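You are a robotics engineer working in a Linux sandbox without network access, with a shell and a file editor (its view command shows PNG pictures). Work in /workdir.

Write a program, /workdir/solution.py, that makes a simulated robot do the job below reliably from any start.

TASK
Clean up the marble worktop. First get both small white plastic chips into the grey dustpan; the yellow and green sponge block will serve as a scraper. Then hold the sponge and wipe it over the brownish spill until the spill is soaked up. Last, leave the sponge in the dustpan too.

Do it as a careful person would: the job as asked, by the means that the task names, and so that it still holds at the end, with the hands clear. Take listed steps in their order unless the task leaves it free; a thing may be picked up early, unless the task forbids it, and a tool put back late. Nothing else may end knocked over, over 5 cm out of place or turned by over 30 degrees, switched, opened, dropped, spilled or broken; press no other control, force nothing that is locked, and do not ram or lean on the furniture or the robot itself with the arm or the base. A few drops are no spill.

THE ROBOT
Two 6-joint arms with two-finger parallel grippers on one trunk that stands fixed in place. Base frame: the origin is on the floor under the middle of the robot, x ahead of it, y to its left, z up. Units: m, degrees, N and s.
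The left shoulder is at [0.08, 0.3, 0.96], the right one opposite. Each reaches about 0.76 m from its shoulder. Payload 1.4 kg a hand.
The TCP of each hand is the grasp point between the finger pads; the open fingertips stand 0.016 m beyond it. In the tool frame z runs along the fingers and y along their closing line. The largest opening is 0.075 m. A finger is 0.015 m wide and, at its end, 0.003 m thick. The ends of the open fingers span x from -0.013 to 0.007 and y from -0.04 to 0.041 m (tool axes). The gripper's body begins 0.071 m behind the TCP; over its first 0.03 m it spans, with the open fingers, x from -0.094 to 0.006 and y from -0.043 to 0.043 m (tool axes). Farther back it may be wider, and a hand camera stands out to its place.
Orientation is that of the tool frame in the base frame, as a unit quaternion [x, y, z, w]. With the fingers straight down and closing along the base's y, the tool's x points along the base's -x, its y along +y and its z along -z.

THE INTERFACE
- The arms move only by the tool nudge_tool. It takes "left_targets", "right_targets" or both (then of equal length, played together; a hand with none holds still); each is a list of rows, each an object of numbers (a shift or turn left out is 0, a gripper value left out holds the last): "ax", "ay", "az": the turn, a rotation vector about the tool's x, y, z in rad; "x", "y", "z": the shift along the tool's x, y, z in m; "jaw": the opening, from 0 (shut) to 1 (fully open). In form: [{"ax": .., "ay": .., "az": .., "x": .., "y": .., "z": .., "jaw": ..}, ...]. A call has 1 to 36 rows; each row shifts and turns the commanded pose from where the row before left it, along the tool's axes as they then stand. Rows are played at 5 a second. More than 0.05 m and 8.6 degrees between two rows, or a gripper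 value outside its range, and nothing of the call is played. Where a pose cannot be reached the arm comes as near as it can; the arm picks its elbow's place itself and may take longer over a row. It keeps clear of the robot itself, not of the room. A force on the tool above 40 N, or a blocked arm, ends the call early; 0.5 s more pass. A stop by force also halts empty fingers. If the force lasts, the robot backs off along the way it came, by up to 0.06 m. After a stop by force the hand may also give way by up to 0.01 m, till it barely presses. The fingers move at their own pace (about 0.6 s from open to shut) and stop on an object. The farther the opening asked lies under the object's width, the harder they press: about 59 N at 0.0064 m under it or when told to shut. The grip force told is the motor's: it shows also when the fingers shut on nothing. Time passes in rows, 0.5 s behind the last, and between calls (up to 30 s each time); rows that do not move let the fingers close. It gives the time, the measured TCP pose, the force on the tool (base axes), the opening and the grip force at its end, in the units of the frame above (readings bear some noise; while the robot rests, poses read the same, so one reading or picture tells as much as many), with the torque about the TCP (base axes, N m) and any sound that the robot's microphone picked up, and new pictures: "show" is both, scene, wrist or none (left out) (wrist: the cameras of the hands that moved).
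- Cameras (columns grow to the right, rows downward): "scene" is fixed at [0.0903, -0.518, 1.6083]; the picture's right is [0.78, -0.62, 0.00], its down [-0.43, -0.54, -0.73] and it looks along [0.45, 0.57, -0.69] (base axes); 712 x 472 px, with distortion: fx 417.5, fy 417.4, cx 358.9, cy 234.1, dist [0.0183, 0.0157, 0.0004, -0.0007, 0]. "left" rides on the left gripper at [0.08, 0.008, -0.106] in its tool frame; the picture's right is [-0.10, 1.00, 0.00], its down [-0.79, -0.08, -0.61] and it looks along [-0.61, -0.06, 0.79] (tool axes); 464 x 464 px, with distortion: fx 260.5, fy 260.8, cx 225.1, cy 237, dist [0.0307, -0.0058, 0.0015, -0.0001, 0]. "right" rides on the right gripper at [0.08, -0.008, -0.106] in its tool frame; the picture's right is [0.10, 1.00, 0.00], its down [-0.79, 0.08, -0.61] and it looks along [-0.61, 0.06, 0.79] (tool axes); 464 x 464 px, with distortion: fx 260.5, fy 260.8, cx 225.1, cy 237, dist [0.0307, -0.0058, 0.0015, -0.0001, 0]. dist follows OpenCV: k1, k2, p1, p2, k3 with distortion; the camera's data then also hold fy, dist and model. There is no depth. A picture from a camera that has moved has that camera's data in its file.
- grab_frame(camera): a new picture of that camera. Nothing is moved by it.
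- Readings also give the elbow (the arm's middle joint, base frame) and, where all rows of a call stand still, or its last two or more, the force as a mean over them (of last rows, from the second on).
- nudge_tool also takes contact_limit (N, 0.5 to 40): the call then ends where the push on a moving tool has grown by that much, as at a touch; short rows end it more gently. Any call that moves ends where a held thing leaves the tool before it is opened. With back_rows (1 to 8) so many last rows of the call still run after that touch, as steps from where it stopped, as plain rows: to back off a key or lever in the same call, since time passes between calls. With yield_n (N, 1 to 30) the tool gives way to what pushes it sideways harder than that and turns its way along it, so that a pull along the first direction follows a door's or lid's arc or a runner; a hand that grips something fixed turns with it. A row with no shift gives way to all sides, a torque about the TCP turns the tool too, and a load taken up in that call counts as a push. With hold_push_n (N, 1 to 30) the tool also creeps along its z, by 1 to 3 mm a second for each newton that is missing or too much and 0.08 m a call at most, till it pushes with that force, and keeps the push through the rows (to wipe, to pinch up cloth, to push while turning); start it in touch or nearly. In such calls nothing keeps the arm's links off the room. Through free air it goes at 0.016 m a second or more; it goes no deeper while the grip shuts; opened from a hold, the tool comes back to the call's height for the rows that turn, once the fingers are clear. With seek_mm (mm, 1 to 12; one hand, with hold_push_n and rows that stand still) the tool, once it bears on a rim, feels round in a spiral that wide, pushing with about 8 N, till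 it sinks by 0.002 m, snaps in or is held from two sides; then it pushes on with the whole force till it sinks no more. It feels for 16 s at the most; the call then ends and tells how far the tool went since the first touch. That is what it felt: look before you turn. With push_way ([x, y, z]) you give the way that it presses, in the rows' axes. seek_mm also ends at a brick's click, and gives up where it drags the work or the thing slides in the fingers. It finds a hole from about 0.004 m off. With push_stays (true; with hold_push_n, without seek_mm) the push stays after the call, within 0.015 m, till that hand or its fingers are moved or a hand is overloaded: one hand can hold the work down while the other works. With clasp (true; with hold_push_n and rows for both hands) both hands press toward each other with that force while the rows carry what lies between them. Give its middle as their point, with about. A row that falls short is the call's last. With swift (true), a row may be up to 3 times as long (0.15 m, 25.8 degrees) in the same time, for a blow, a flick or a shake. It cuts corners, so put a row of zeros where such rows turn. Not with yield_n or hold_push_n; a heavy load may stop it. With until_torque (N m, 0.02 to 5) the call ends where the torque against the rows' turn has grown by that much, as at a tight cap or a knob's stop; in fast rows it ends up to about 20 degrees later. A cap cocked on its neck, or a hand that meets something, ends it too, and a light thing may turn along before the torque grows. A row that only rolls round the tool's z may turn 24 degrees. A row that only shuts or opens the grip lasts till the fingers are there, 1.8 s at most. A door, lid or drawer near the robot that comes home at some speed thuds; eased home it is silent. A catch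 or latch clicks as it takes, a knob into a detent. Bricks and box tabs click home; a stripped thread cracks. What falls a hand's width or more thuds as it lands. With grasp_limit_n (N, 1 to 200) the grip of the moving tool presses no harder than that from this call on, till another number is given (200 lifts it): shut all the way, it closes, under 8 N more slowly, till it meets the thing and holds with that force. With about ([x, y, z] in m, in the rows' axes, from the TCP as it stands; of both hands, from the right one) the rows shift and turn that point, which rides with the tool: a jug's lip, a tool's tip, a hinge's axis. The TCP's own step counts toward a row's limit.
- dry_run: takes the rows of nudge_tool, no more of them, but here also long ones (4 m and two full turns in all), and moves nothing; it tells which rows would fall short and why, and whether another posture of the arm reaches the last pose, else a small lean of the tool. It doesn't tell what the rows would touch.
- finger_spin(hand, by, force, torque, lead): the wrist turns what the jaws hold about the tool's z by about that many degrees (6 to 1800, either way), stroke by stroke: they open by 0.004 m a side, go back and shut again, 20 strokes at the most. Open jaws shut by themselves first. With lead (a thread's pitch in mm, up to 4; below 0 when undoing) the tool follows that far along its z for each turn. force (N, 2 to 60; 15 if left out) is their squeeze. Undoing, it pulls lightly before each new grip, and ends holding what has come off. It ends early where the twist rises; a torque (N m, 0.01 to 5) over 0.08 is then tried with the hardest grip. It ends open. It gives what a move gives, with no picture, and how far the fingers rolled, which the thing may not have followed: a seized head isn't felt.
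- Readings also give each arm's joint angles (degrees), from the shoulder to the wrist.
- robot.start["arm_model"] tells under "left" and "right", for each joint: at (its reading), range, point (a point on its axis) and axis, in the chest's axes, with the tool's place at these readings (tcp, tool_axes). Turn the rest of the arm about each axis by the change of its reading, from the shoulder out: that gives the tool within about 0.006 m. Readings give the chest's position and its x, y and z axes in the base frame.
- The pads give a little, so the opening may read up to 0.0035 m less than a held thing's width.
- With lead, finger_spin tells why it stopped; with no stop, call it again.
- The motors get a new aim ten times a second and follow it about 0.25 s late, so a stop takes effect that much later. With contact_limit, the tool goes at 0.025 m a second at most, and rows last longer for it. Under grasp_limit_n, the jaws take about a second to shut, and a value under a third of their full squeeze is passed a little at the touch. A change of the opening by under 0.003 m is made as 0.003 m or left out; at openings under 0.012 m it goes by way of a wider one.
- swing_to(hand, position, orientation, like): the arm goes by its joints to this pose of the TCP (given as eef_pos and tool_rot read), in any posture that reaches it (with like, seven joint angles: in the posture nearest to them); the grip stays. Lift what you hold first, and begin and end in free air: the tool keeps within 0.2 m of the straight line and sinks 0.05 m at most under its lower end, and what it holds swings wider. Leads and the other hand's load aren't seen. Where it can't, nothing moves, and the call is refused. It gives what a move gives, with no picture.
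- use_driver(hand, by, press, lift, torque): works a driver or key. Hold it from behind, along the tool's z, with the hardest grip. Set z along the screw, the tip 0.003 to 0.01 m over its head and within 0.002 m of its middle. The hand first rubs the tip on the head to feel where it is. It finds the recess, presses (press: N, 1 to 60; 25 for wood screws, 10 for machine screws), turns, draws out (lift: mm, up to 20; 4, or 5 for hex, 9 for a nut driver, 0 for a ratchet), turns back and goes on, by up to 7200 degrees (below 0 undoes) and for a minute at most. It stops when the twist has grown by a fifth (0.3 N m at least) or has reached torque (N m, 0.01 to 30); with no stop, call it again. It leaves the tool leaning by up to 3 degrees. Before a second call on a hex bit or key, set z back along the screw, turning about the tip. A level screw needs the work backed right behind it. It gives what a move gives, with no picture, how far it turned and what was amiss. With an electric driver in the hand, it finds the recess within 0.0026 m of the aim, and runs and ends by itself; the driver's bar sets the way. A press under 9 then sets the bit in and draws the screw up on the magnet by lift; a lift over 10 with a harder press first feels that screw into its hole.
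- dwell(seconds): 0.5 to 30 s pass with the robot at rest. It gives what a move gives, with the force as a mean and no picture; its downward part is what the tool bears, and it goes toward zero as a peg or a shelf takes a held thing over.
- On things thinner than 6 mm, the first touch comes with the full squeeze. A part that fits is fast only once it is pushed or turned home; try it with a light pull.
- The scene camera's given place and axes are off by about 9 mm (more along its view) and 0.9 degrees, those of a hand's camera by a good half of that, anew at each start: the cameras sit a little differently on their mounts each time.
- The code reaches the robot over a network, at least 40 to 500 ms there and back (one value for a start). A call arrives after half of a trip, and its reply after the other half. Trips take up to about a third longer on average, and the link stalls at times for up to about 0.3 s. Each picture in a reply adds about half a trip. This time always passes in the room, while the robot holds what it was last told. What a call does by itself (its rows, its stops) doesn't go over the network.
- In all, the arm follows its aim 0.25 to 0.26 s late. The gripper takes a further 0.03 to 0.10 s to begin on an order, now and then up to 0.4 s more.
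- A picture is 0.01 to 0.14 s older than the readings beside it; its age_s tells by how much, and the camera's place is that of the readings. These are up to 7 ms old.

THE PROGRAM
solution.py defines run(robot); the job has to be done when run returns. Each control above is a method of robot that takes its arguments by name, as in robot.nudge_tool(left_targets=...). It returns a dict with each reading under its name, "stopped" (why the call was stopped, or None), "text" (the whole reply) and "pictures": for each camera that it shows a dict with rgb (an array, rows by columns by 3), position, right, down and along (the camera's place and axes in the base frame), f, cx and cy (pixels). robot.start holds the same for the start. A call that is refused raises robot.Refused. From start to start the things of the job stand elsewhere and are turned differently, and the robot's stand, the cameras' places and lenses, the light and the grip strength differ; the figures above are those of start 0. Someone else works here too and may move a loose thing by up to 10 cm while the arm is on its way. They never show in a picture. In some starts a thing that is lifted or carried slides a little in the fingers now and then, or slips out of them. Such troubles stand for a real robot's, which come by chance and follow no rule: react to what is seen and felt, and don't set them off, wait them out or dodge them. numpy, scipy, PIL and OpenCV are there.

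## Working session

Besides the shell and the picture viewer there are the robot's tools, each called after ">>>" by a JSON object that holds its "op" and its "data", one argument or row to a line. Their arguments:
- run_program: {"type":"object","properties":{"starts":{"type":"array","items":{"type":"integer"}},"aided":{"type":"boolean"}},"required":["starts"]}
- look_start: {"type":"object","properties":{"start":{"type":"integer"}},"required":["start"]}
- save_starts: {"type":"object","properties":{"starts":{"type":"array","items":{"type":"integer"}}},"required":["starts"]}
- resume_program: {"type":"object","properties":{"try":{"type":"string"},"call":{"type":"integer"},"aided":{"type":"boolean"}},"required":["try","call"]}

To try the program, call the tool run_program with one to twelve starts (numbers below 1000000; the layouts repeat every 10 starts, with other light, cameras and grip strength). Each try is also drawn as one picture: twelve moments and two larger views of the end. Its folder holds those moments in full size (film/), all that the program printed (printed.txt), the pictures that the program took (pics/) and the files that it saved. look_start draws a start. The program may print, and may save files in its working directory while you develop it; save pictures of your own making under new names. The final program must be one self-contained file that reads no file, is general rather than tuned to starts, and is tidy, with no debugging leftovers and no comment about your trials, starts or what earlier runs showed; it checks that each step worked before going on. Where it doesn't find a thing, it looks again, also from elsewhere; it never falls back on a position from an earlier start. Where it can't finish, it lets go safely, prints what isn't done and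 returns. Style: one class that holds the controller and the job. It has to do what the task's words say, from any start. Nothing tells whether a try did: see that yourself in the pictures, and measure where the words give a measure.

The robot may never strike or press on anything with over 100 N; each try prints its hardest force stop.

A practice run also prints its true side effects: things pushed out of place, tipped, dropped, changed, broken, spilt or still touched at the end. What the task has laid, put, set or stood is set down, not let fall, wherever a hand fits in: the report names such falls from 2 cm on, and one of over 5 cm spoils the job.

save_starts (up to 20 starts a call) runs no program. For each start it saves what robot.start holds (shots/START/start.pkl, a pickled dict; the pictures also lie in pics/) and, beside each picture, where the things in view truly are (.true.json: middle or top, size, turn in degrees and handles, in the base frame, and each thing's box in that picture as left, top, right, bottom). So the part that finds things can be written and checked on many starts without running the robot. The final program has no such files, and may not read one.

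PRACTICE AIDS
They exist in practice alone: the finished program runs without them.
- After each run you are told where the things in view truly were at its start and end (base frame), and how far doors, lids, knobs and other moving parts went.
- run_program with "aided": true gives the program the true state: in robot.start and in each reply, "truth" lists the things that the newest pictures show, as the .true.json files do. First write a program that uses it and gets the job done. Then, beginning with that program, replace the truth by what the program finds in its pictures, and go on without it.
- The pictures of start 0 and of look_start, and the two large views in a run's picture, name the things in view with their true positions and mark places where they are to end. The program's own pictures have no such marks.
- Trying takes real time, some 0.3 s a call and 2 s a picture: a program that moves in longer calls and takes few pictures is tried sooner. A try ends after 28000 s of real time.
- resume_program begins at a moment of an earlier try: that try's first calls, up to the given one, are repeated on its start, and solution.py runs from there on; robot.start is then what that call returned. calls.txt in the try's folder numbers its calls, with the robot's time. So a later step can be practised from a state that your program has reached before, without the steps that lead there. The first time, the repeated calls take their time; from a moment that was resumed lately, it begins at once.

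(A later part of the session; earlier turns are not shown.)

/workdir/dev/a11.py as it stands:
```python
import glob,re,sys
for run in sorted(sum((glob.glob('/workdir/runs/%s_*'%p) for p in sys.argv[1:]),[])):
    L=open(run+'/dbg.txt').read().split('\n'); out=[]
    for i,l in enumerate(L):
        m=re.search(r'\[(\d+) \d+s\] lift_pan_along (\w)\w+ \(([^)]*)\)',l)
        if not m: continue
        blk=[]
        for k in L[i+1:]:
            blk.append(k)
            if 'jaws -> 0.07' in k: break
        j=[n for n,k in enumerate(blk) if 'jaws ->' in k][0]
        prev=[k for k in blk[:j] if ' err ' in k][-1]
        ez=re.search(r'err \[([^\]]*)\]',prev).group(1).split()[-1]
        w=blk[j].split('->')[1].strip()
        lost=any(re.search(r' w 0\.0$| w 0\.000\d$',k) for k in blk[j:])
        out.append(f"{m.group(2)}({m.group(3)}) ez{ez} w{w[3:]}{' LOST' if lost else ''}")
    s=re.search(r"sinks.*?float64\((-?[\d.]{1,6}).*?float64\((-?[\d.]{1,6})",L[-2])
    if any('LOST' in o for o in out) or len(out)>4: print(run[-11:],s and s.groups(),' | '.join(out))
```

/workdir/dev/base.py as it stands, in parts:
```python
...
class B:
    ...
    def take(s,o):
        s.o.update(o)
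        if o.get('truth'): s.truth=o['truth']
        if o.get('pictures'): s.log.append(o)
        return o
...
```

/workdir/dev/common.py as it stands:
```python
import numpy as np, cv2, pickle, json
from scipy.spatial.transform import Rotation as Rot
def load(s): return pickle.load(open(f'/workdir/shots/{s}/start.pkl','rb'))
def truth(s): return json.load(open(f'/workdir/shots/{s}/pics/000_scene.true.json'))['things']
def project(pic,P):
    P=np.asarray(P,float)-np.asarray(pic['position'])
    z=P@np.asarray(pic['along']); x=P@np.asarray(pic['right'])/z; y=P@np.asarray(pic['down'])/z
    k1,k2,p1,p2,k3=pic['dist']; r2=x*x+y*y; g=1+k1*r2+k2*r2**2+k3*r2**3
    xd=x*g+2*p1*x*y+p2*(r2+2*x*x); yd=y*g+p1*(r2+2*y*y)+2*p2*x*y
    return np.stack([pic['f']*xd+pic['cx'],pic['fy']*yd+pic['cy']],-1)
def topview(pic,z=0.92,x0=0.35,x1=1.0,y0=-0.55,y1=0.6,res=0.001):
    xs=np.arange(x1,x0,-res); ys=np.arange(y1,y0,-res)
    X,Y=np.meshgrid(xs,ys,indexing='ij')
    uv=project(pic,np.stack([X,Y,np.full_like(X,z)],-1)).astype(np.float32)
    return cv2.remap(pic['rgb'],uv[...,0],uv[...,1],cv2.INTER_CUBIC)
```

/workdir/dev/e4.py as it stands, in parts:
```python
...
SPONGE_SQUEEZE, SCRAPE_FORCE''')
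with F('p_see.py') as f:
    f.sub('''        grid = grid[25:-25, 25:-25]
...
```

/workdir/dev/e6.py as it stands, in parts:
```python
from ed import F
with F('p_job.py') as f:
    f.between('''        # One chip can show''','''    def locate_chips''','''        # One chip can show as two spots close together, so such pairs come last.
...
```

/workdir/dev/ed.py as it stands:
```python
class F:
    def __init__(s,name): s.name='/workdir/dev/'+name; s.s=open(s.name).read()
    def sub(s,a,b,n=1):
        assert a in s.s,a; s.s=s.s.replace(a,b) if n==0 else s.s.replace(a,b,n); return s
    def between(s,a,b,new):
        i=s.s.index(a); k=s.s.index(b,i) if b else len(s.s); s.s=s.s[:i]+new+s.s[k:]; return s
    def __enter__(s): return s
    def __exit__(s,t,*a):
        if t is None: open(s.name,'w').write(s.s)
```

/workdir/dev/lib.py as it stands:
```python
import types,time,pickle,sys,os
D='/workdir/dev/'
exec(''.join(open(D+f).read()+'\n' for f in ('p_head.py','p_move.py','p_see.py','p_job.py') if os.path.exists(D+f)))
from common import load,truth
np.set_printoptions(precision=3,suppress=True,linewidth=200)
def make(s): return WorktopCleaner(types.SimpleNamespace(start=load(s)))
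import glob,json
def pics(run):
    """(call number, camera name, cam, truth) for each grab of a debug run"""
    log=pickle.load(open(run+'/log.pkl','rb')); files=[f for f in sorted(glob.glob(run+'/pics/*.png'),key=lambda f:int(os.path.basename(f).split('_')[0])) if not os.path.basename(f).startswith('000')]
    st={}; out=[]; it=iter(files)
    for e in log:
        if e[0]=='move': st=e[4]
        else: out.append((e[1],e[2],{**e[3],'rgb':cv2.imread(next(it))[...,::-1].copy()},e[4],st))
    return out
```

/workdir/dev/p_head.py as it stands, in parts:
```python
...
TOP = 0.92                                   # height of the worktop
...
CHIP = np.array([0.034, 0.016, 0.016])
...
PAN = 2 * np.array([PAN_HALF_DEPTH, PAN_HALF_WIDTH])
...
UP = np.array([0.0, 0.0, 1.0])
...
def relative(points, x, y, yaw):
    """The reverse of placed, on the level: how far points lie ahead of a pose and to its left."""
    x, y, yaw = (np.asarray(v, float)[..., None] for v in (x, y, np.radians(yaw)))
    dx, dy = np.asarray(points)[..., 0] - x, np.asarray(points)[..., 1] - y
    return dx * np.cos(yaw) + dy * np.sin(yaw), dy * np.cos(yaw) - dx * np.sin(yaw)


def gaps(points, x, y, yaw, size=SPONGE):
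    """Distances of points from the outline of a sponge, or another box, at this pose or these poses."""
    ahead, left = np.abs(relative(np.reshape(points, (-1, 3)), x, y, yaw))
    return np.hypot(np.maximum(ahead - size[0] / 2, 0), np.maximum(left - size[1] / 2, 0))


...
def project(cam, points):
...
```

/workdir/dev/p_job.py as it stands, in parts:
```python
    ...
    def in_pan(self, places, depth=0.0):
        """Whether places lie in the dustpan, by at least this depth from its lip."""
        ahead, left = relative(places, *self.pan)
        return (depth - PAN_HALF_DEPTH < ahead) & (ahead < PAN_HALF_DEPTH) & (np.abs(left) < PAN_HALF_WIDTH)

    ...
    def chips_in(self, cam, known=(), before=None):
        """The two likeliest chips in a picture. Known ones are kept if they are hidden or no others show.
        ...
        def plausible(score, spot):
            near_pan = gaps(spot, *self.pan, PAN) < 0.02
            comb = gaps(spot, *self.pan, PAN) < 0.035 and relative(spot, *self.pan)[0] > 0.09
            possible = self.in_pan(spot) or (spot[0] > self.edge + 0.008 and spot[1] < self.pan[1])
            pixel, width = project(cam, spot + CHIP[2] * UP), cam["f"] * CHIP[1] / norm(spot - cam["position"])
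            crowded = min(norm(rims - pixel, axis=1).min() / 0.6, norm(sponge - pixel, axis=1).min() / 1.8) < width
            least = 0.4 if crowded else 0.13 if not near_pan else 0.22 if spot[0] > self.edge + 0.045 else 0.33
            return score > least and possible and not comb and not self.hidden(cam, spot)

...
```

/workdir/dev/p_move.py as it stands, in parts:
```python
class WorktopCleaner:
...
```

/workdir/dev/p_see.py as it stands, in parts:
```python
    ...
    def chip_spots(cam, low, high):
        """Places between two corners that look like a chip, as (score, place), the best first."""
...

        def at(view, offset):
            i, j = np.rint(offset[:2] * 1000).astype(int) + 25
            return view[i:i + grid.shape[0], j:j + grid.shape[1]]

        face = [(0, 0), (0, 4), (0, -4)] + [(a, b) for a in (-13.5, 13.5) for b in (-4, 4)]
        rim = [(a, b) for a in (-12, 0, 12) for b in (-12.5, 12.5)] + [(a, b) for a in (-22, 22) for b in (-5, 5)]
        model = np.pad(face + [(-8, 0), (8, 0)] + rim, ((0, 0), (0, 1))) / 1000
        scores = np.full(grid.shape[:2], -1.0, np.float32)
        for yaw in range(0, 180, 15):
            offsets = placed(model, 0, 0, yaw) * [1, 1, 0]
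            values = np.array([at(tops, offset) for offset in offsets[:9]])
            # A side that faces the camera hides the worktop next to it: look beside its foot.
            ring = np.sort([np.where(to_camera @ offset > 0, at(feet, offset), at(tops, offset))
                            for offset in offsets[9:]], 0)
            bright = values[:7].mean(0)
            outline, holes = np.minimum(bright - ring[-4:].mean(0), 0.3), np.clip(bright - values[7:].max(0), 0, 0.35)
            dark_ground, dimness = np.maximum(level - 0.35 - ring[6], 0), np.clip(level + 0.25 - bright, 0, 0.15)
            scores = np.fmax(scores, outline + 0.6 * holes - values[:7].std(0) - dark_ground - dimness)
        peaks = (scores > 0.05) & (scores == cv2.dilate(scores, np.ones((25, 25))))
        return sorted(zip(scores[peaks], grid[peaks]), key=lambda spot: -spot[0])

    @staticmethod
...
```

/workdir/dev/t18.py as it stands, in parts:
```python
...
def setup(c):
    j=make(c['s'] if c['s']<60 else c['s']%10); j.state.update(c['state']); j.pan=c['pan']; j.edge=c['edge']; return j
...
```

```bash
cd /workdir/dev; grep -nE "chips_in|scrape_once|lift_pan|TRUE corner|TRUE dust|spot_in_pan|handover|!!" ../runs/029_start49/dbg.txt | sed -E 's/  +/ /g' | cut -c1-170 | tail -50; cat /tmp/t25.txt /tmp/t27.txt
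```

```text
7: TRUE corner [0.597, -0.217, 0.928] -141.0 0 [0.92, 0.936]
8: TRUE dustpa [0.628, -0.06, 0.952] -180.0 0 [0.92, 0.984] C=[ 0.567 -0.06 0.952]
9: TRUE corner [0.63, -0.27, 0.928] -66.0 0 [0.92, 0.936]
33:[30] chips_in -> ([ 0.632 -0.287 0.92 ], [ 0.586 -0.243 0.92 ]) 
46: !! 41 stopped in row 1 (left hand): the held thing left the tool; the commanded pose is now the measured one ["left joints allow a turn about the tool's z of: [120.0,
65: [54] handover_spot -> [ 0.473 -0.135 -15. ] 
66: [54] handover_spot -> [ 0.473 -0.13 -15. ] 
67: [54] handover_spot -> [ 0.473 -0.13 -15. ] 
71: [57 86s] lift_pan_along left (0.13, 43) ([ 0.569 -0.071 -0.25 ], [ 0.537 -0.037 9.281], [ 0.522 -0.055 18.812], [ 0.51 -0.063 28.344])
85: TRUE dustpa [0.555, -0.016, 0.952] -142.0 0 [0.92, 0.984] C=[ 0.507 -0.054 0.952]
87: [71] handover_spot -> [ 0.473 -0.135 -15. ] 
88: [71] handover_spot -> [ 0.473 -0.13 -15. ] 
89: [71] handover_spot -> [ 0.473 -0.13 -15. ] 
93: [74 118s] lift_pan_along right (0.13, 36) ([ 0.505 -0.068 37.625], [ 0.501 -0.025 47.219], [ 0.503 -0.015 56.812], [ 0.509 -0.013 66.406])
103: !! 84 None ["right hand out of reach, approached as far as the arm can: row 1 (row 1: the arm can't take that pose from this posture; short by 0.0 m and 3.0 degrees)
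108: TRUE dustpa [0.538, 0.065, 0.952] -103.0 0 [0.92, 0.984] C=[0.524 0.005 0.952]
110: [88] handover_spot -> [ 0.473 -0.135 -15. ] 
111: [88] handover_spot -> [ 0.473 -0.13 -15. ] 
112: [88] handover_spot -> [ 0.473 -0.13 -15. ] 
113:[89] chips_in -> ([ 0.599 -0.234 0.92 ], [ 0.632 -0.287 0.92 ]) 
114:[90] handover_spot -> [ 0.473 -0.125 -15. ] 
178:[141] chips_in -> ([ 0.603 -0.22 0.92 ], [ 0.636 -0.271 0.92 ]) 
179:[141 226s] scrape_once [ 0.636 -0.271 0.92 ] <(23, 3)>
210: TRUE corner [0.511, 0.01, 0.932] -171.0 1 [0.924, 0.94]
211: TRUE dustpa [0.538, 0.065, 0.952] -102.0 0 [0.92, 0.984] C=[0.525 0.005 0.952]
212: TRUE corner [0.458, -0.067, 0.933] 133.0 82 [0.922, 0.944]
214: [168] chips_in -> ([0.515 0.005 0.92 ], [0.531 0.01 0.92 ]) 
215:[168] handover_spot -> [ 0.477 -0.125 -15. ] 
264: TRUE corner [0.452, -0.062, 0.934] 133.0 82 [0.923, 0.944]
269: [208 354s] lift_pan_along right (0.13, 36) ([ 0.528 0.004 78.5 ], [ 0.515 -0.015 68.656], [ 0.507 -0.017 58.812], [ 0.504 -0.025 48.969])
283: TRUE corner [0.5, -0.031, 0.932] 150.0 1 [0.924, 0.94]
284: TRUE dustpa [0.554, -0.003, 0.952] -140.0 0 [0.92, 0.984] C=[ 0.507 -0.043 0.952]
285: TRUE corner [0.404, -0.054, 0.933] 97.0 82 [0.922, 0.944]
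290: [225 388s] lift_pan_along right (0.08, 45) ([ 0.512 -0.047 40.625], [ 0.51 -0.067 32.45 ], [ 0.518 -0.059 24.275], [ 0.529 -0.049 16.1 ])
305: TRUE corner [0.567, -0.059, 0.932] 110.0 0 [0.924, 0.94]
306: TRUE dustpa [0.627, -0.07, 0.952] -180.0 0 [0.92, 0.984] C=[ 0.566 -0.07 0.952]
307: TRUE corner [0.475, -0.014, 0.932] 58.0 82 [0.921, 0.942]
309:[241] chips_in -> ([ 0.572 -0.064 0.92 ]) 
311:[242] spot_in_pan -> [ 0.551 -0.015 1. ] 
323: !! 252 stopped in row 3 (left hand): the held thing left the tool; the commanded pose is now the measured one ["left joints allow a turn about the tool's z of: [110.
339: !! 265 stopped in row 2 (left hand): the held thing left the tool; the commanded pose is now the measured one ["left joints allow a turn about the tool's z of: [140.
359: !! 280 stopped in row 3 (left hand): the held thing left the tool; the commanded pose is now the measured one ["left joints allow a turn about the tool's z of: [140.
369:[286] chips_in -> ([ 0.572 -0.064 0.92 ]) 
370:[286] spot_in_pan -> [ 0.551 -0.015 1. ] 
388: TRUE corner [0.569, -0.077, 0.932] 110.0 0 [0.924, 0.94]
9 home 22222 2222X 2222X | 22222 22222 2222X | 22222 2222X X2XXX
9 station 22222 XX222 XXXXX | 22222 X2222 XXX22 | 22222 22222 22X22
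2 home 22111 22211 22211 | 2222X 2222X 222XX | 2222X 222XX XXXXX
2 station 22222 X2222 XXXXX | 22222 22222 XX222 | 22222 22222 2X222
1 home 2222X 222XX 222XX | 2222X 2222X 222XX | 2222X XXXXX XXXXX
1 station X2222 XXXXX XXXXX | X2222 XXX22 XXXXX | 22222 22X22 XXXXX
9 home 11111 1111X 1111X | 22222 22222 2222X | 22222 2222X X2XXX
9 station 22222 X2222 XXXX2 | 22222 22222 XX222 | 22222 22222 22X22
2 home 22111 22211 22211 | 22222 2222X 222XX | 2222X 222XX XXXXX
2 station 22222 22222 XXX22 | 22222 22222 X2222 | 22222 22222 2X222
1 home 2222X 2222X 222XX | 22222 2222X 222XX | 2222X XXXXX XXXXX
1 station X2222 XXX22 XXXXX | X2222 XX222 XXXXX | 22222 22222 2XXXX
```

View /workdir/runs/029_start49/film.png

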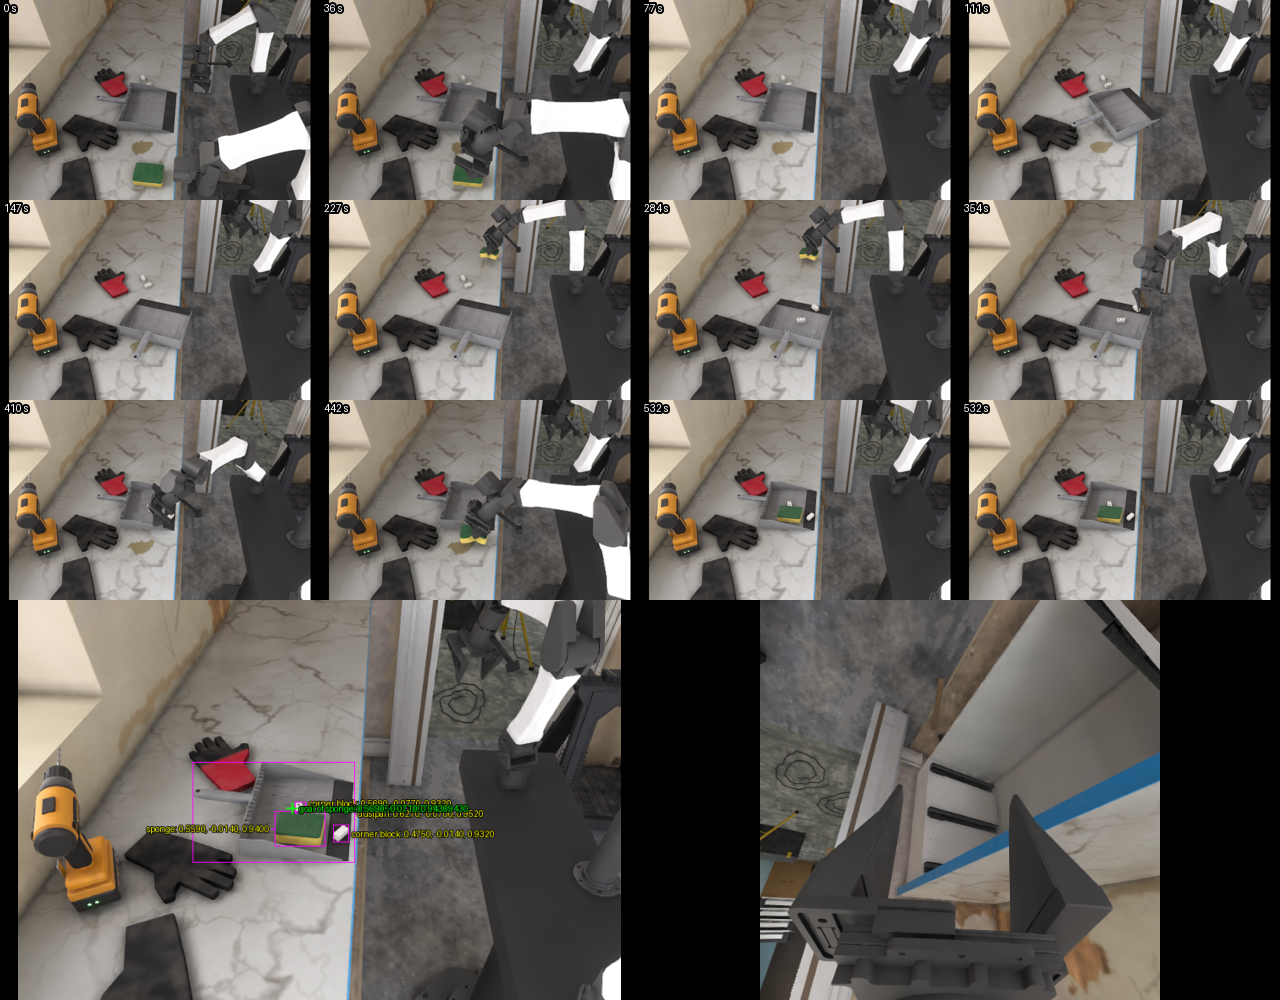

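```bash
cd /workdir/dev; cat t23.py; cat a9.py; python3 - <<'E'
from lib import *
P=pics('../runs/029_start49')
out=[]
for n,name,cam,tr,st in P:
    if n in (168,241,286) and name=='scene':
        for t in tr:
            if t['name']=='corner block':
                u,v=project(cam,np.array(t['centre'])).astype(int)
                out.append(cv2.resize(cam['rgb'][v-40:v+40,u-40:u+40],None,fx=4,fy=4,interpolation=cv2.INTER_CUBIC))
        print(n,[(round(float(s),2),p[:2]) for s,p in WorktopCleaner.chip_spots(cam,(0.40,-0.3),(0.7,0.1))[:6]])
cv2.imwrite('/tmp/v.png',np.vstack([np.hstack(out[0::2]),np.hstack(out[1::2])])[...,::-1])
E
```

```text
import sys; sys.path.insert(0,'/workdir/dev')
from t18 import *
def one(c):
    j=setup(c); got=j.chips_in(c['cam'],(),c['before'])
    bad=[g for g in got if min([norm(g-t) for t in c['chips']]+[1])>0.03]
    miss=[t for t in c['chips'] if min([norm(g-t) for g in got]+[1])>0.015]
    if bad or miss: return f"{c['run']} {c['n']} pan {c['pan'].round(2)} false {[b[:2].round(3).tolist() for b in bad]} missed {[(m[:2].round(3).tolist(),bool(j.in_pan(m)),bool(j.hidden(c['cam'],m))) for m in miss]} n={len(got)}"
with Pool(8) as p: print('\n'.join(filter(None,p.map(one,pickle.load(open('cases.pkl','rb'))))))
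# a9.py RUN call... : whole scene pictures
import sys; sys.path.insert(0,'/workdir/dev')
from lib import *
run=sys.argv[1]; P={p[0]:p for p in pics('/workdir/runs/'+run)}
ims=[P[int(n)][2]['rgb'] for n in sys.argv[2:]]
ims=[cv2.resize(im,(712,472)) if im.shape[1]!=712 else im for im in ims]
if len(ims)%2: ims.append(ims[0]*0)
cv2.imwrite('/tmp/v.png',np.vstack([np.hstack(ims[i:i+2]) for i in range(0,len(ims),2)])[...,::-1])
168 [(0.5, array([0.495, 0.006])), (0.27, array([ 0.442, -0.073])), (0.06, array([0.615, 0.062]))]
241 [(0.5, array([ 0.552, -0.064])), (0.27, array([ 0.46 , -0.009])), (0.16, array([ 0.43 , -0.106])), (0.14, array([ 0.43 , -0.061])), (0.13, array([ 0.43 , -0.159])), (0.13, array([ 0.663, -0.038]))]
286 [(0.5, array([ 0.552, -0.064])), (0.26, array([ 0.46 , -0.009])), (0.15, array([ 0.43 , -0.106])), (0.15, array([ 0.43 , -0.061])), (0.14, array([ 0.43 , -0.159])), (0.14, array([ 0.43 , -0.086]))]
```

View /tmp/v.png

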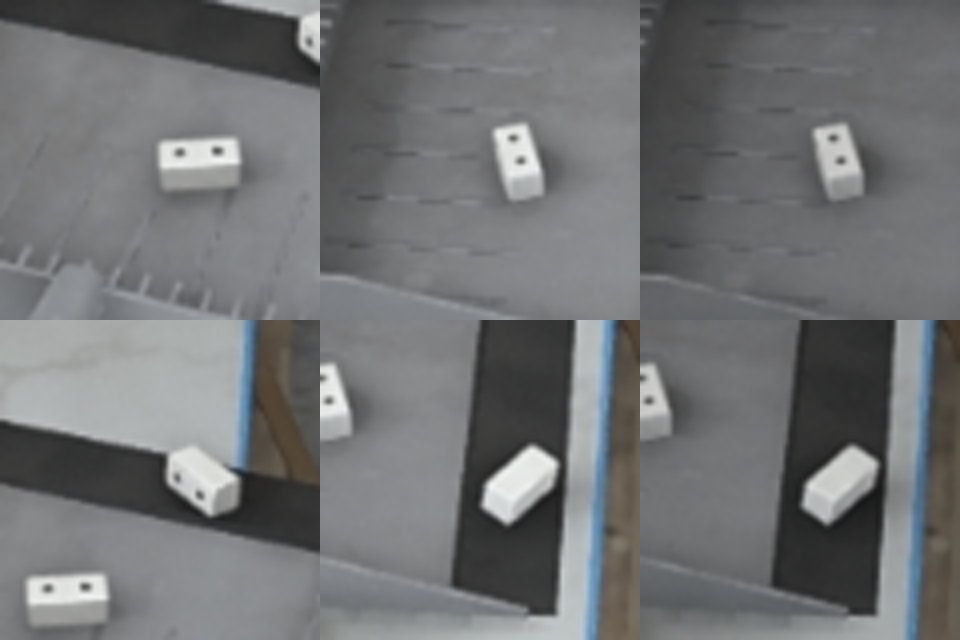

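```bash
cd /workdir/dev; cat t18.py; ls -la cases.pkl; ls ../runs/*/log.pkl | wc -l; df -h /workdir | tail -1
```

```text
import sys; sys.path.insert(0,'/workdir/dev')
from lib import *
from multiprocessing import Pool
def setup(c):
    j=make(c['s'] if c['s']<60 else c['s']%10); j.state.update(c['state']); j.pan=c['pan']; j.edge=c['edge']; return j
def one(c):
    j=setup(c); cam=c['cam']; out=[]
    g=log_colours(cam).min(2)
    sp=j.chip_spots(cam,(j.edge-0.04,-0.55),(j.edge+0.27,j.pan[1]+0.13))
    def br(p): return np.sort(sample(g,project(cam,p+CHIP[2]*UP+np.array([(a,b,0) for a in range(-6,7,3) for b in range(-6,7,3)])/1000)))[-10:].mean()
    ref=max([br(p) for s,p in sp if min([norm(p-t) for t in c['chips']]+[1])<0.012]+[0])
    for s,p in sp:
        if s<0.13 or gaps(p,*j.pan,PAN)>0.02: continue
        d=min([norm(p-t) for t in c['chips']]+[1]); a,l=np.ravel(relative(p,*j.pan))
        out.append(('T' if d<0.011 else 'dup' if d<0.032 else 'F',round(float(s),2),round(float(br(p)-ref),2),round(a,3),round(l,3),c['run'],c['n']))
    return out
if __name__=='__main__':
    with Pool(8) as p: R=sum(p.map(one,pickle.load(open('cases.pkl','rb'))),[])
    for k in ('T','dup','F'):
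        r=[x for x in R if x[0]==k and x[3]<0.09]; print(k,len(r),'score pct',np.percentile([x[1] for x in r],[0,5,25,50,75,95,100]),'bright',np.percentile([x[2] for x in r],[0,5,25,50,75,95,100]))
    for x in sorted([x for x in R if x[0]=='T'],key=lambda x:x[1])[:12]: print(*x)
    for x in sorted([x for x in R if x[0]=='F' and x[3]<0.09],key=lambda x:-x[1])[:22]: print(*x)
    print()
    C={(c['run'],c['n']):c for c in pickle.load(open('cases.pkl','rb'))}
    for x in sorted([x for x in R if x[0]=='F' and x[3]<0.09 and x[2]>-0.2 and abs(C[x[5],x[6]]['pan'][2])>30],key=lambda x:-x[1])[:22]: print('turned',*x)
    for x in sorted([x for x in R if x[0]=='F' and -0.08<x[3]<0.09 and x[2]>-0.25],key=lambda x:-x[1])[:10]: print('inner',*x)
    for x in sorted([x for x in R if x[0]=='T'],key=lambda x:x[2])[:6]: print('dim',*x)
    for x in sorted([x for x in R if x[0]=='T'],key=lambda x:x[3])[:8]: print('front',*x)
-rw-r--r-- 1 agent agent 181955009 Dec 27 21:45 cases.pkl
98
/dev/vda        252G  5.9G   76G   8% /
```

```bash
cd /workdir/dev; grep -l "cases.pkl" *.py; cat t17.py 2>/dev/null | head -40
```

```text
cases.py
t18.py
t19.py
t23.py
import sys; sys.path.insert(0,'/workdir/dev')
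from lib import *
from multiprocessing import Pool
def one(run):
    out=[]
    try: P=pics(run)
    except Exception as e: return out
    j=make(int(run.split('start')[1])%10); seen=set()
    for n,name,cam,tr,st in P:
        if name!='scene' or not tr: continue
        chips=[np.array(t['centre']) for t in tr if t['name']=='corner block']; pan=[t for t in tr if t['name']=='dustpan']
        if not pan or not any(c[2]>0.9305 for c in chips): continue
        key=tuple(np.round(np.ravel(chips),2))
        if key in seen: continue
        C=np.array(pan[0]['centre'])+0.0615*heading(pan[0]['yaw'])
        sp=j.chip_spots(cam,C[:2]-0.14,C[:2]+0.14)
        if not sp or sp[0][0]<0.35: continue
        seen.add(key)
        off=min((sp[0][1]-c for c in chips),key=lambda d:norm(d[:2]))
        if norm(off[:2])>0.04: continue
        for i,(s,p) in enumerate(sp[1:6],1):
            d=min(norm(p-q) for _,q in sp[:i])
            if d<0.035 and s>0.1:
                e=[norm((p-off-c)[:2]) for c in chips]; k=int(np.argmin(e))
                taken=any(norm((q-off-chips[k])[:2])<e[k] for _,q in sp[:i])
                out.append((os.path.basename(run),n,round(float(s),2),round(d,3),round(min(e),3),'TRUE' if min(e)<0.012 and not taken else 'false'))
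    return out
with Pool(8) as p: R=sum(p.map(one,sorted(glob.glob('/workdir/runs/0*_start*'))),[])
for r in sorted(R,key=lambda r:-r[2])[:50]: print(r)
```

```bash
cd /workdir/dev; cat cases.py
```

```text
# collects chips_in cases from aided debug runs -> cases.pkl
import sys,re; sys.path.insert(0,'/workdir/dev')
from lib import *
from multiprocessing import Pool
def one(run):
    txt=open(run+'/dbg.txt').read(); P={p[0]:p for p in pics(run) if p[1]=='scene'}
    m=re.search(r"scene \[(.*?)\] edge ([\d.]+)",txt)
    if not m: return []
    err=np.array(m.group(1).split(),float)
    s=int(run.split('start')[1]); j=make(s if s<60 else s%10); out=[]; before={}; last=None
    for n in map(int,re.findall(r"\[(\d+)\] chips_in",txt)):
        if n not in P or not P[n][3]: continue
        _,_,cam,tr,st=P[n]; cam=moved_camera(cam,err[:3],err[3:],cam['position'])
        pan=[t for t in tr if t['name']=='dustpan']
        if not pan: continue
        C=np.array(pan[0]['centre'])+0.0615*heading(pan[0]['yaw']); true=np.r_[C[:2],nearest_turn(pan[0]['yaw']+180,40,360)]
        p=j.find_pan(cam,true,0.05); p=true if p is None else p
        chips=[np.array(t['centre']) for t in tr if t['name']=='corner block']; off=(p-true)*[1,1,0]
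        chips=[np.r_[(c+off)[:2],TOP] for c in chips]
        key='home' if abs(p[2])<30 else 'turned'
        out.append(dict(run=os.path.basename(run),n=n,s=s,cam=cam,pan=p,edge=float(m.group(2)),state=st,chips=chips,before=before.get(key)))
        if key not in before: before[key]={'rgb':P[n+1][2]['rgb'] if n+1 in P else cam['rgb'],'chips':[project(cam,c) for c in chips]}
    return out
if __name__=='__main__':
    with Pool(8) as p: R=sum(p.map(one,sorted(sum((glob.glob(f'/workdir/runs/{a}_start*') for a in sys.argv[1:]),[]))),[])
    pickle.dump(R,open('/workdir/dev/cases.pkl','wb')); print(len(R))
```

```bash
cd /workdir/dev; python3 - <<'E'
from ed import F
with F('p_see.py') as f:
    f.sub('''        scores = np.full(grid.shape[:2], -1.0, np.float32)
        for yaw in range(0, 180, 15):''','''        yaws, scores = range(0, 180, 15), []
        for yaw in yaws:''')
    f.sub('''            scores = np.fmax(scores, outline + 0.6 * holes - values[:7].std(0) - dark_ground - dimness)
        peaks = (scores > 0.05) & (scores == cv2.dilate(scores, np.ones((25, 25))))
        return sorted(zip(scores[peaks], grid[peaks]), key=lambda spot: -spot[0])
''','''            scores.append(np.nan_to_num(outline + 0.6 * holes - values[:7].std(0) - dark_ground - dimness))
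        best, turns = np.max(scores, 0), np.take(yaws, np.argmax(scores, 0))
        peaks = (best > 0.05) & (best == cv2.dilate(best, np.ones((25, 25))))
        spots = sorted(zip(best[peaks], grid[peaks], turns[peaks]), key=lambda spot: -spot[0])
        return [(score, place) for i, (score, place, _) in enumerate(spots)
                if all(gaps(place, *other[:2], yaw, CHIP) > 0.005 for _, other, yaw in spots[:i])]
''')
E
cp cases.pkl cases_old.pkl; sed -i 's/Pool(8)/Pool(2)/' cases.py t23.py t18.py; time python3 cases.py 019 020 029; mv cases.pkl cases_new.pkl
cat > t28.py <<'E'
from t18 import *
def one(c):
    j=setup(c); out=[]
    for s,p in j.chip_spots(c['cam'],(j.edge-0.04,-0.55),(j.edge+0.27,j.pan[1]+0.09)):
        if s<0.15 or gaps(p,*j.pan,PAN)>0.02 or p[0]>j.edge+0.045: continue
        d=min([norm(p-t) for t in c['chips']]+[1]); a,l=np.ravel(relative(p,*j.pan))
        out.append(('T' if d<0.013 else 'dup' if d<0.032 else 'F',round(float(s),2),round(a+0.11,3),round(l,3),round(c['pan'][2]),c['run'],c['n']))
    return out
with Pool(2) as p: R=sum(p.map(one,pickle.load(open('cases_new.pkl','rb'))+pickle.load(open('cases_old.pkl','rb'))),[])
print('true'); [print(*x) for x in sorted([x for x in R if x[0]=='T'],key=lambda x:x[1])[:10]]
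print('false on pan'); [print(*x) for x in sorted([x for x in R if x[0]!='T' and x[2]>0.004 and abs(x[3])<0.115],key=lambda x:-x[1])[:14]]
print('false off pan'); [print(*x) for x in sorted([x for x in R if x[0]!='T' and not(x[2]>0.004 and abs(x[3])<0.115)],key=lambda x:-x[1])[:8]]
E
time python3 t28.py
```

```text
241
true
T 0.25 0.022 0.049 79 029_start49 168
T 0.26 0.019 0.067 1 029_start49 286
T 0.27 0.019 0.067 1 029_start49 241
T 0.35 0.02 0.057 64 020_start49 230
T 0.39 0.01 0.023 76 013_start9 187
T 0.45 0.19 0.073 90 016_start14 194
T 0.47 0.191 0.073 90 016_start14 167
T 0.47 0.085 0.104 84 016_start18 194
T 0.48 0.059 0.101 89 015_start8 165
T 0.49 0.006 0.07 87 029_start48 175
false on pan
F 0.29 0.006 -0.04 0 020_start36 23
F 0.29 0.006 -0.056 0 029_start36 34
F 0.29 0.008 0.075 0 016_start17 272
F 0.29 0.009 0.074 0 016_start17 403
F 0.29 0.009 0.012 0 016_start17 403
F 0.28 0.006 0.079 5 019_start23 274
F 0.28 0.006 -0.068 0 020_start36 23
F 0.28 0.006 -0.096 0 020_start36 23
F 0.28 0.006 0.001 0 020_start36 23
F 0.28 0.006 -0.091 0 029_start36 34
F 0.28 0.006 0.001 0 029_start36 34
F 0.28 0.008 0.079 0 016_start17 30
F 0.28 0.009 0.001 0 016_start17 272
F 0.28 0.009 0.036 0 016_start17 272
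false off pan
F 0.29 0.003 0.064 -1 019_start11 45
F 0.29 0.002 0.086 0 019_start22 277
F 0.29 0.002 0.036 0 019_start22 277
F 0.29 0.002 0.061 0 019_start22 277
F 0.28 0.003 0.072 0 019_start22 35
F 0.28 0.003 -0.073 0 019_start22 35
F 0.28 0.003 -0.08 0 019_start22 277
F 0.28 0.004 -0.076 0 019_start26 30
real	0m31.462s
user	0m50.539s
sys	0m3.526s

real	1m7.289s
user	2m1.645s
sys	0m8.207s
```

```bash
cd /workdir/dev; sed -i -e "s/^print('false on pan').*/print('false deep'); [print(*x) for x in sorted([x for x in R if x[0]!='T' and x[2]>0.011 and abs(x[3])<0.122],key=lambda x:-x[1])[:10]]/" -e "s/^print('false off pan').*/print('false turned'); [print(*x) for x in sorted([x for x in R if x[0]!='T' and x[4]>30],key=lambda x:-x[1])[:12]]/" t28.py; python3 t28.py | tail -24
```

```text
T 0.45 0.19 0.073 90 016_start14 194
T 0.47 0.191 0.073 90 016_start14 167
T 0.47 0.085 0.104 84 016_start18 194
T 0.48 0.059 0.101 89 015_start8 165
T 0.49 0.006 0.07 87 029_start48 175
false deep
F 0.25 0.015 -0.12 0 016_start17 532
F 0.24 0.013 -0.12 0 016_start17 30
F 0.24 0.012 -0.12 0 016_start17 272
F 0.24 0.012 -0.118 0 016_start17 403
F 0.16 0.183 0.07 75 029_start61 201
false turned
F 0.22 0.01 0.074 90 016_start15 497
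F 0.21 0.009 0.074 90 016_start15 447
F 0.2 0.008 0.068 90 016_start15 172
F 0.2 0.01 0.076 90 016_start15 522
F 0.19 0.01 0.076 90 016_start15 546
F 0.18 -0.002 0.081 86 029_start43 168
F 0.18 -0.003 0.084 86 029_start43 197
F 0.18 -0.003 0.058 77 029_start61 144
F 0.18 0.009 0.065 90 016_start15 144
F 0.18 0.009 0.07 90 016_start15 197
F 0.17 0.0 0.042 75 029_start61 172
F 0.17 0.002 0.043 75 029_start61 201
```

```bash
cd /workdir/dev; python3 - <<'E'
from ed import F
with F('p_job.py') as f:
    f.sub('''            least = 0.4 if crowded else 0.13 if not near_pan else 0.22 if spot[0] > self.edge + 0.045 else 0.33
''','''            # The strip of marble between the dark lip and the worktop's edge looks much like a chip.
            strip = abs(self.pan[2]) < 30 and spot[0] < self.edge + 0.045 and not self.in_pan(spot, 0.014)
            least = 0.4 if crowded else 0.13 if not near_pan else 0.33 if strip else 0.225
''')
E
sed -i "s/open('cases.pkl','rb'))/open('cases_new.pkl','rb'))+pickle.load(open('cases_old.pkl','rb'))/" t23.py; time python3 t23.py | cut -c1-170
```

```text
019_start19 144 pan [ 0.54 -0.02 90.25] false [] missed [([0.63, -0.281], False, True)] n=1
019_start24 211 pan [ 0.55  0.04 90.5 ] false [] missed [([0.536, 0.034], True, False)] n=1
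019_start24 224 pan [ 0.55  0.04 90.5 ] false [] missed [([0.536, 0.034], True, False)] n=1
019_start24 244 pan [ 0.55  0.04 90.75] false [] missed [([0.536, 0.034], True, False)] n=1
019_start31 209 pan [ 0.59 -0.01 82.75] false [] missed [([0.597, -0.021], True, False)] n=1
019_start31 266 pan [ 0.6  -0.01 81.5 ] false [] missed [([0.597, -0.019], True, False)] n=1
019_start31 295 pan [ 0.6  -0.01 81.5 ] false [[0.507, -0.123]] missed [([0.597, -0.02], True, False)] n=2
020_start34 31 pan [ 0.57 -0.01 -0.5 ] false [] missed [([0.596, -0.152], False, False)] n=1
020_start37 196 pan [ 0.54  0.03 85.5 ] false [] missed [([0.528, -0.061], True, False)] n=1
020_start37 221 pan [ 0.54  0.03 85.5 ] false [] missed [([0.54, 0.046], True, False)] n=1
020_start37 233 pan [ 0.55  0.04 85.25] false [] missed [([0.54, 0.05], True, False)] n=1
020_start41 198 pan [ 0.59 -0.01 76.25] false [] missed [([0.546, -0.379], False, False)] n=2
020_start49 30 pan [ 0.57 -0.06  0.5 ] false [] missed [([0.604, -0.221], False, False)] n=2
020_start51 172 pan [ 0.58 -0.02 75.25] false [] missed [([0.575, -0.018], True, False)] n=1
020_start51 198 pan [ 0.58 -0.02 75.  ] false [] missed [([0.576, -0.019], True, False), ([0.607, -0.035], True, False)] n=0
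029_start36 286 pan [ 0.56 -0.01 -2.5 ] false [[0.644, 0.017]] missed [([0.575, -0.009], True, False)] n=2
029_start45 30 pan [ 0.57 -0.01 -0.25] false [] missed [([0.648, -0.322], False, False)] n=2
029_start49 30 pan [ 0.57 -0.06  0.5 ] false [] missed [([0.604, -0.22], False, False)] n=2
015_start4 30 pan [ 0.57 -0.01 -0.75] false [] missed [([0.481, -0.226], False, False), ([0.596, -0.156], False, False)] n=1
015_start9 169 pan [ 0.54 -0.02 90.  ] false [] missed [([0.654, 0.068], True, False)] n=1
015_start9 243 pan [ 0.57 -0.07  0.75] false [] missed [([0.653, -0.176], True, False)] n=1
016_start10 273 pan [0.57 0.03 0.25] false [] missed [([0.579, 0.071], True, False)] n=1
016_start15 271 pan [ 0.57 -0.03  1.5 ] false [] missed [([0.59, 0.004], True, False)] n=1
016_start15 522 pan [ 0.55  0.04 89.5 ] false [] missed [([0.517, 0.065], True, False)] n=1
016_start17 272 pan [ 0.57 -0.01 -0.5 ] false [] missed [([0.595, 0.006], True, False)] n=1
016_start17 403 pan [ 0.57 -0.01 -0.5 ] false [] missed [([0.595, 0.008], True, False)] n=1
016_start17 532 pan [ 0.57 -0.01 -0.25] false [] missed [([0.593, 0.006], True, False)] n=1
016_start18 266 pan [ 0.57  0.03 -3.25] false [] missed [([0.543, 0.129], True, False)] n=1
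016_start21 162 pan [ 0.58 -0.02 76.  ] false [] missed [([0.615, -0.033], True, False)] n=1
016_start29 30 pan [ 0.57 -0.06  0.25] false [] missed [([0.605, -0.221], False, False)] n=1
real	1m21.937s
user	2m26.868s
sys	0m12.450s
```

```bash
cd /workdir/dev; python3 a12.py x 029 2>&1 | tail -40; python3 a11.py 029 | tail -20
```

```text
029_start43 168 L pan  1  167   39 -85  | -208  -91  25   ->   167   39 -85  |  -15   35  85 
029_start43 197 S pan  6  167   39 -85  |  -15   35  85   ->   167   39 -85  |  126    8 -66 
029_start48 149 L pan 18 -103   13 -13  | -145  -12 -77   ->     6   74   1  |  107   27 -87 
029_start48 175 S pan  1    6   74   1  |  107   27 -87   ->   130   54  28  |  138   29  79 
029_start49 141 L pan  1  -90 -121 -38  | -134 -165  37   ->   112   15 -69  |   26   51  55 
029_start69 139 L pan  4  -89  -89 -44  | -137 -129  31   ->   106  -11 -90  |   38   30  41 
029_start69 165 S pan  4  106  -11 -90  |   38   30  41   ->   107  -11 -90  |  110   76  49 
24
029_start40 ('-0.0013', '0.0022') l(0.13, 36) ez1. w028 | r(0.115, 38) ez2. w028 LOST | r(0.11, 44) ez3. w028 | l(0.13, 36) ez0. w028
```

```bash
cd /workdir/dev; python3 - <<'E'
from t18 import *
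C={(c['run'],c['n']):c for c in pickle.load(open('cases_new.pkl','rb'))}
out=[]
for k in (('019_start31',295),('029_start36',286)):
    c=C[k]; j=setup(c); cam=c['cam']; got=j.chips_in(cam,(),c['before'])
    print([(round(float(s),2),p[:2]) for s,p in j.chip_spots(cam,(j.edge-0.04,-0.55),(j.edge+0.27,j.pan[1]+0.09))[:5]],j.edge,j.pan)
    im=cv2.resize(cam['rgb'],None,fx=3,fy=3,interpolation=cv2.INTER_CUBIC)
    for g in got: cv2.circle(im,tuple((project(cam,g+CHIP[2]*UP)*3).astype(int)),25,(255,0,0),1)
    u,v=(project(cam,np.r_[j.pan[:2]-[0,0.03],TOP])*3).astype(int); out.append(im[v-250:v+250,u-300:u+300])
cv2.imwrite('/tmp/v.png',np.hstack(out)[...,::-1])
E
grep -E "chips_in" ../runs/019_start31/dbg.txt | cut -c1-120
```

```text
[(0.5, array([ 0.592, -0.005]))] 0.4970000000000001 [ 0.596 -0.008 81.5  ]
[(0.5, array([0.584, 0.007])), (0.49, array([ 0.573, -0.011])), (0.24, array([0.644, 0.017])), (0.17, array([ 0.642, -0.062])), (0.17, array([0.648, 0.069]))] 0.4467500000000001 [ 0.563 -0.013 -2.5  ]
[37] chips_in -> ([ 0.641 -0.282  0.92 ], [ 0.551 -0.373  0.92 ])  
[97] chips_in -> ([ 0.641 -0.282  0.92 ], [ 0.551 -0.374  0.92 ])  
[153] chips_in -> ([ 0.637 -0.28   0.92 ], [ 0.547 -0.372  0.92 ])  
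 [181] chips_in -> ([ 0.547 -0.372  0.92 ], [ 0.595 -0.012  0.92 ])  
 [209] chips_in -> ([ 0.591 -0.006  0.92 ], [ 0.561 -0.421  0.92 ])  
 [238] chips_in -> ([ 0.592 -0.005  0.92 ], [ 0.561 -0.416  0.92 ])  
 [266] chips_in -> ([ 0.592 -0.005  0.92 ], [ 0.56  -0.418  0.92 ])  
 [295] chips_in -> ([ 0.592 -0.004  0.92 ], [ 0.564 -0.416  0.92 ])  
[372] chips_in -> ([ 0.625 -0.048  0.92 ], [ 0.609 -0.056  0.92 ])  
```

View /tmp/v.png

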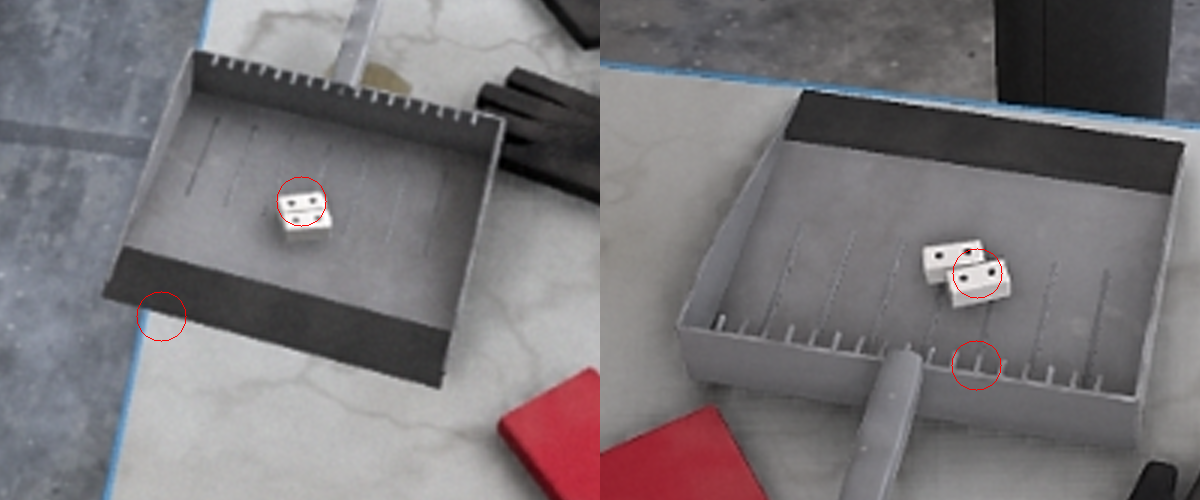

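```bash
cd /workdir/dev; sed -i 's/np.ones((25, 25))/np.ones((11, 11))/' p_see.py; cat > t29.py <<'E'
from t18 import *
def one(c):
    j=setup(c); out=[]; used=set()
    sp=j.chip_spots(c['cam'],(j.edge-0.04,-0.55),(j.edge+0.27,j.pan[1]+0.09))
    if not c['chips']: return out
    for i,(s,p) in enumerate(sp):
        e=[norm(p-t) for t in c['chips']]; k=int(np.argmin(e)); near=min([norm(p-q) for _,q in sp[:i]]+[1])
        true=e[k]<0.0105 and k not in used
        if e[k]<0.02 and near>0.03 or true: used.add(k)
        if near<0.035 and e[k]<0.04 and s>0.1: out.append(('T' if true else 'dup',round(float(s),2),round(near,3),round(e[k],3),bool(j.in_pan(p)),c['run'],c['n']))
    return out
with Pool(2) as p: R=sum(p.map(one,pickle.load(open('cases_new.pkl','rb'))+pickle.load(open('cases_old.pkl','rb'))),[])
print('true',[x[1] for x in sorted([x for x in R if x[0]=='T'],key=lambda x:x[1])])
print('dup'); [print(*x) for x in sorted([x for x in R if x[0]!='T'],key=lambda x:-x[1])[:16]]
print(len([x for x in R if x[0]!='T']))
E
time python3 t29.py
```

```text
true [0.28, 0.29, 0.3, 0.3, 0.3, 0.35, 0.35, 0.37, 0.4, 0.42, 0.42, 0.43, 0.43, 0.43, 0.44, 0.44, 0.44, 0.45, 0.45, 0.45, 0.46, 0.46, 0.47, 0.47, 0.48, 0.48, 0.48, 0.48, 0.48, 0.48, 0.49, 0.49, 0.49, 0.49, 0.49, 0.49, 0.49, 0.49, 0.49, 0.49, 0.49, 0.49, 0.49, 0.49, 0.49, 0.49, 0.49, 0.49, 0.49, 0.49, 0.49, 0.49, 0.49, 0.49, 0.5, 0.5, 0.5, 0.5, 0.5, 0.5, 0.5, 0.5, 0.5, 0.5, 0.5, 0.5, 0.5, 0.5, 0.5]
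dup
dup 0.27 0.032 0.027 True 029_start43 218
1
real	1m8.974s
user	2m5.655s
sys	0m8.641s
```

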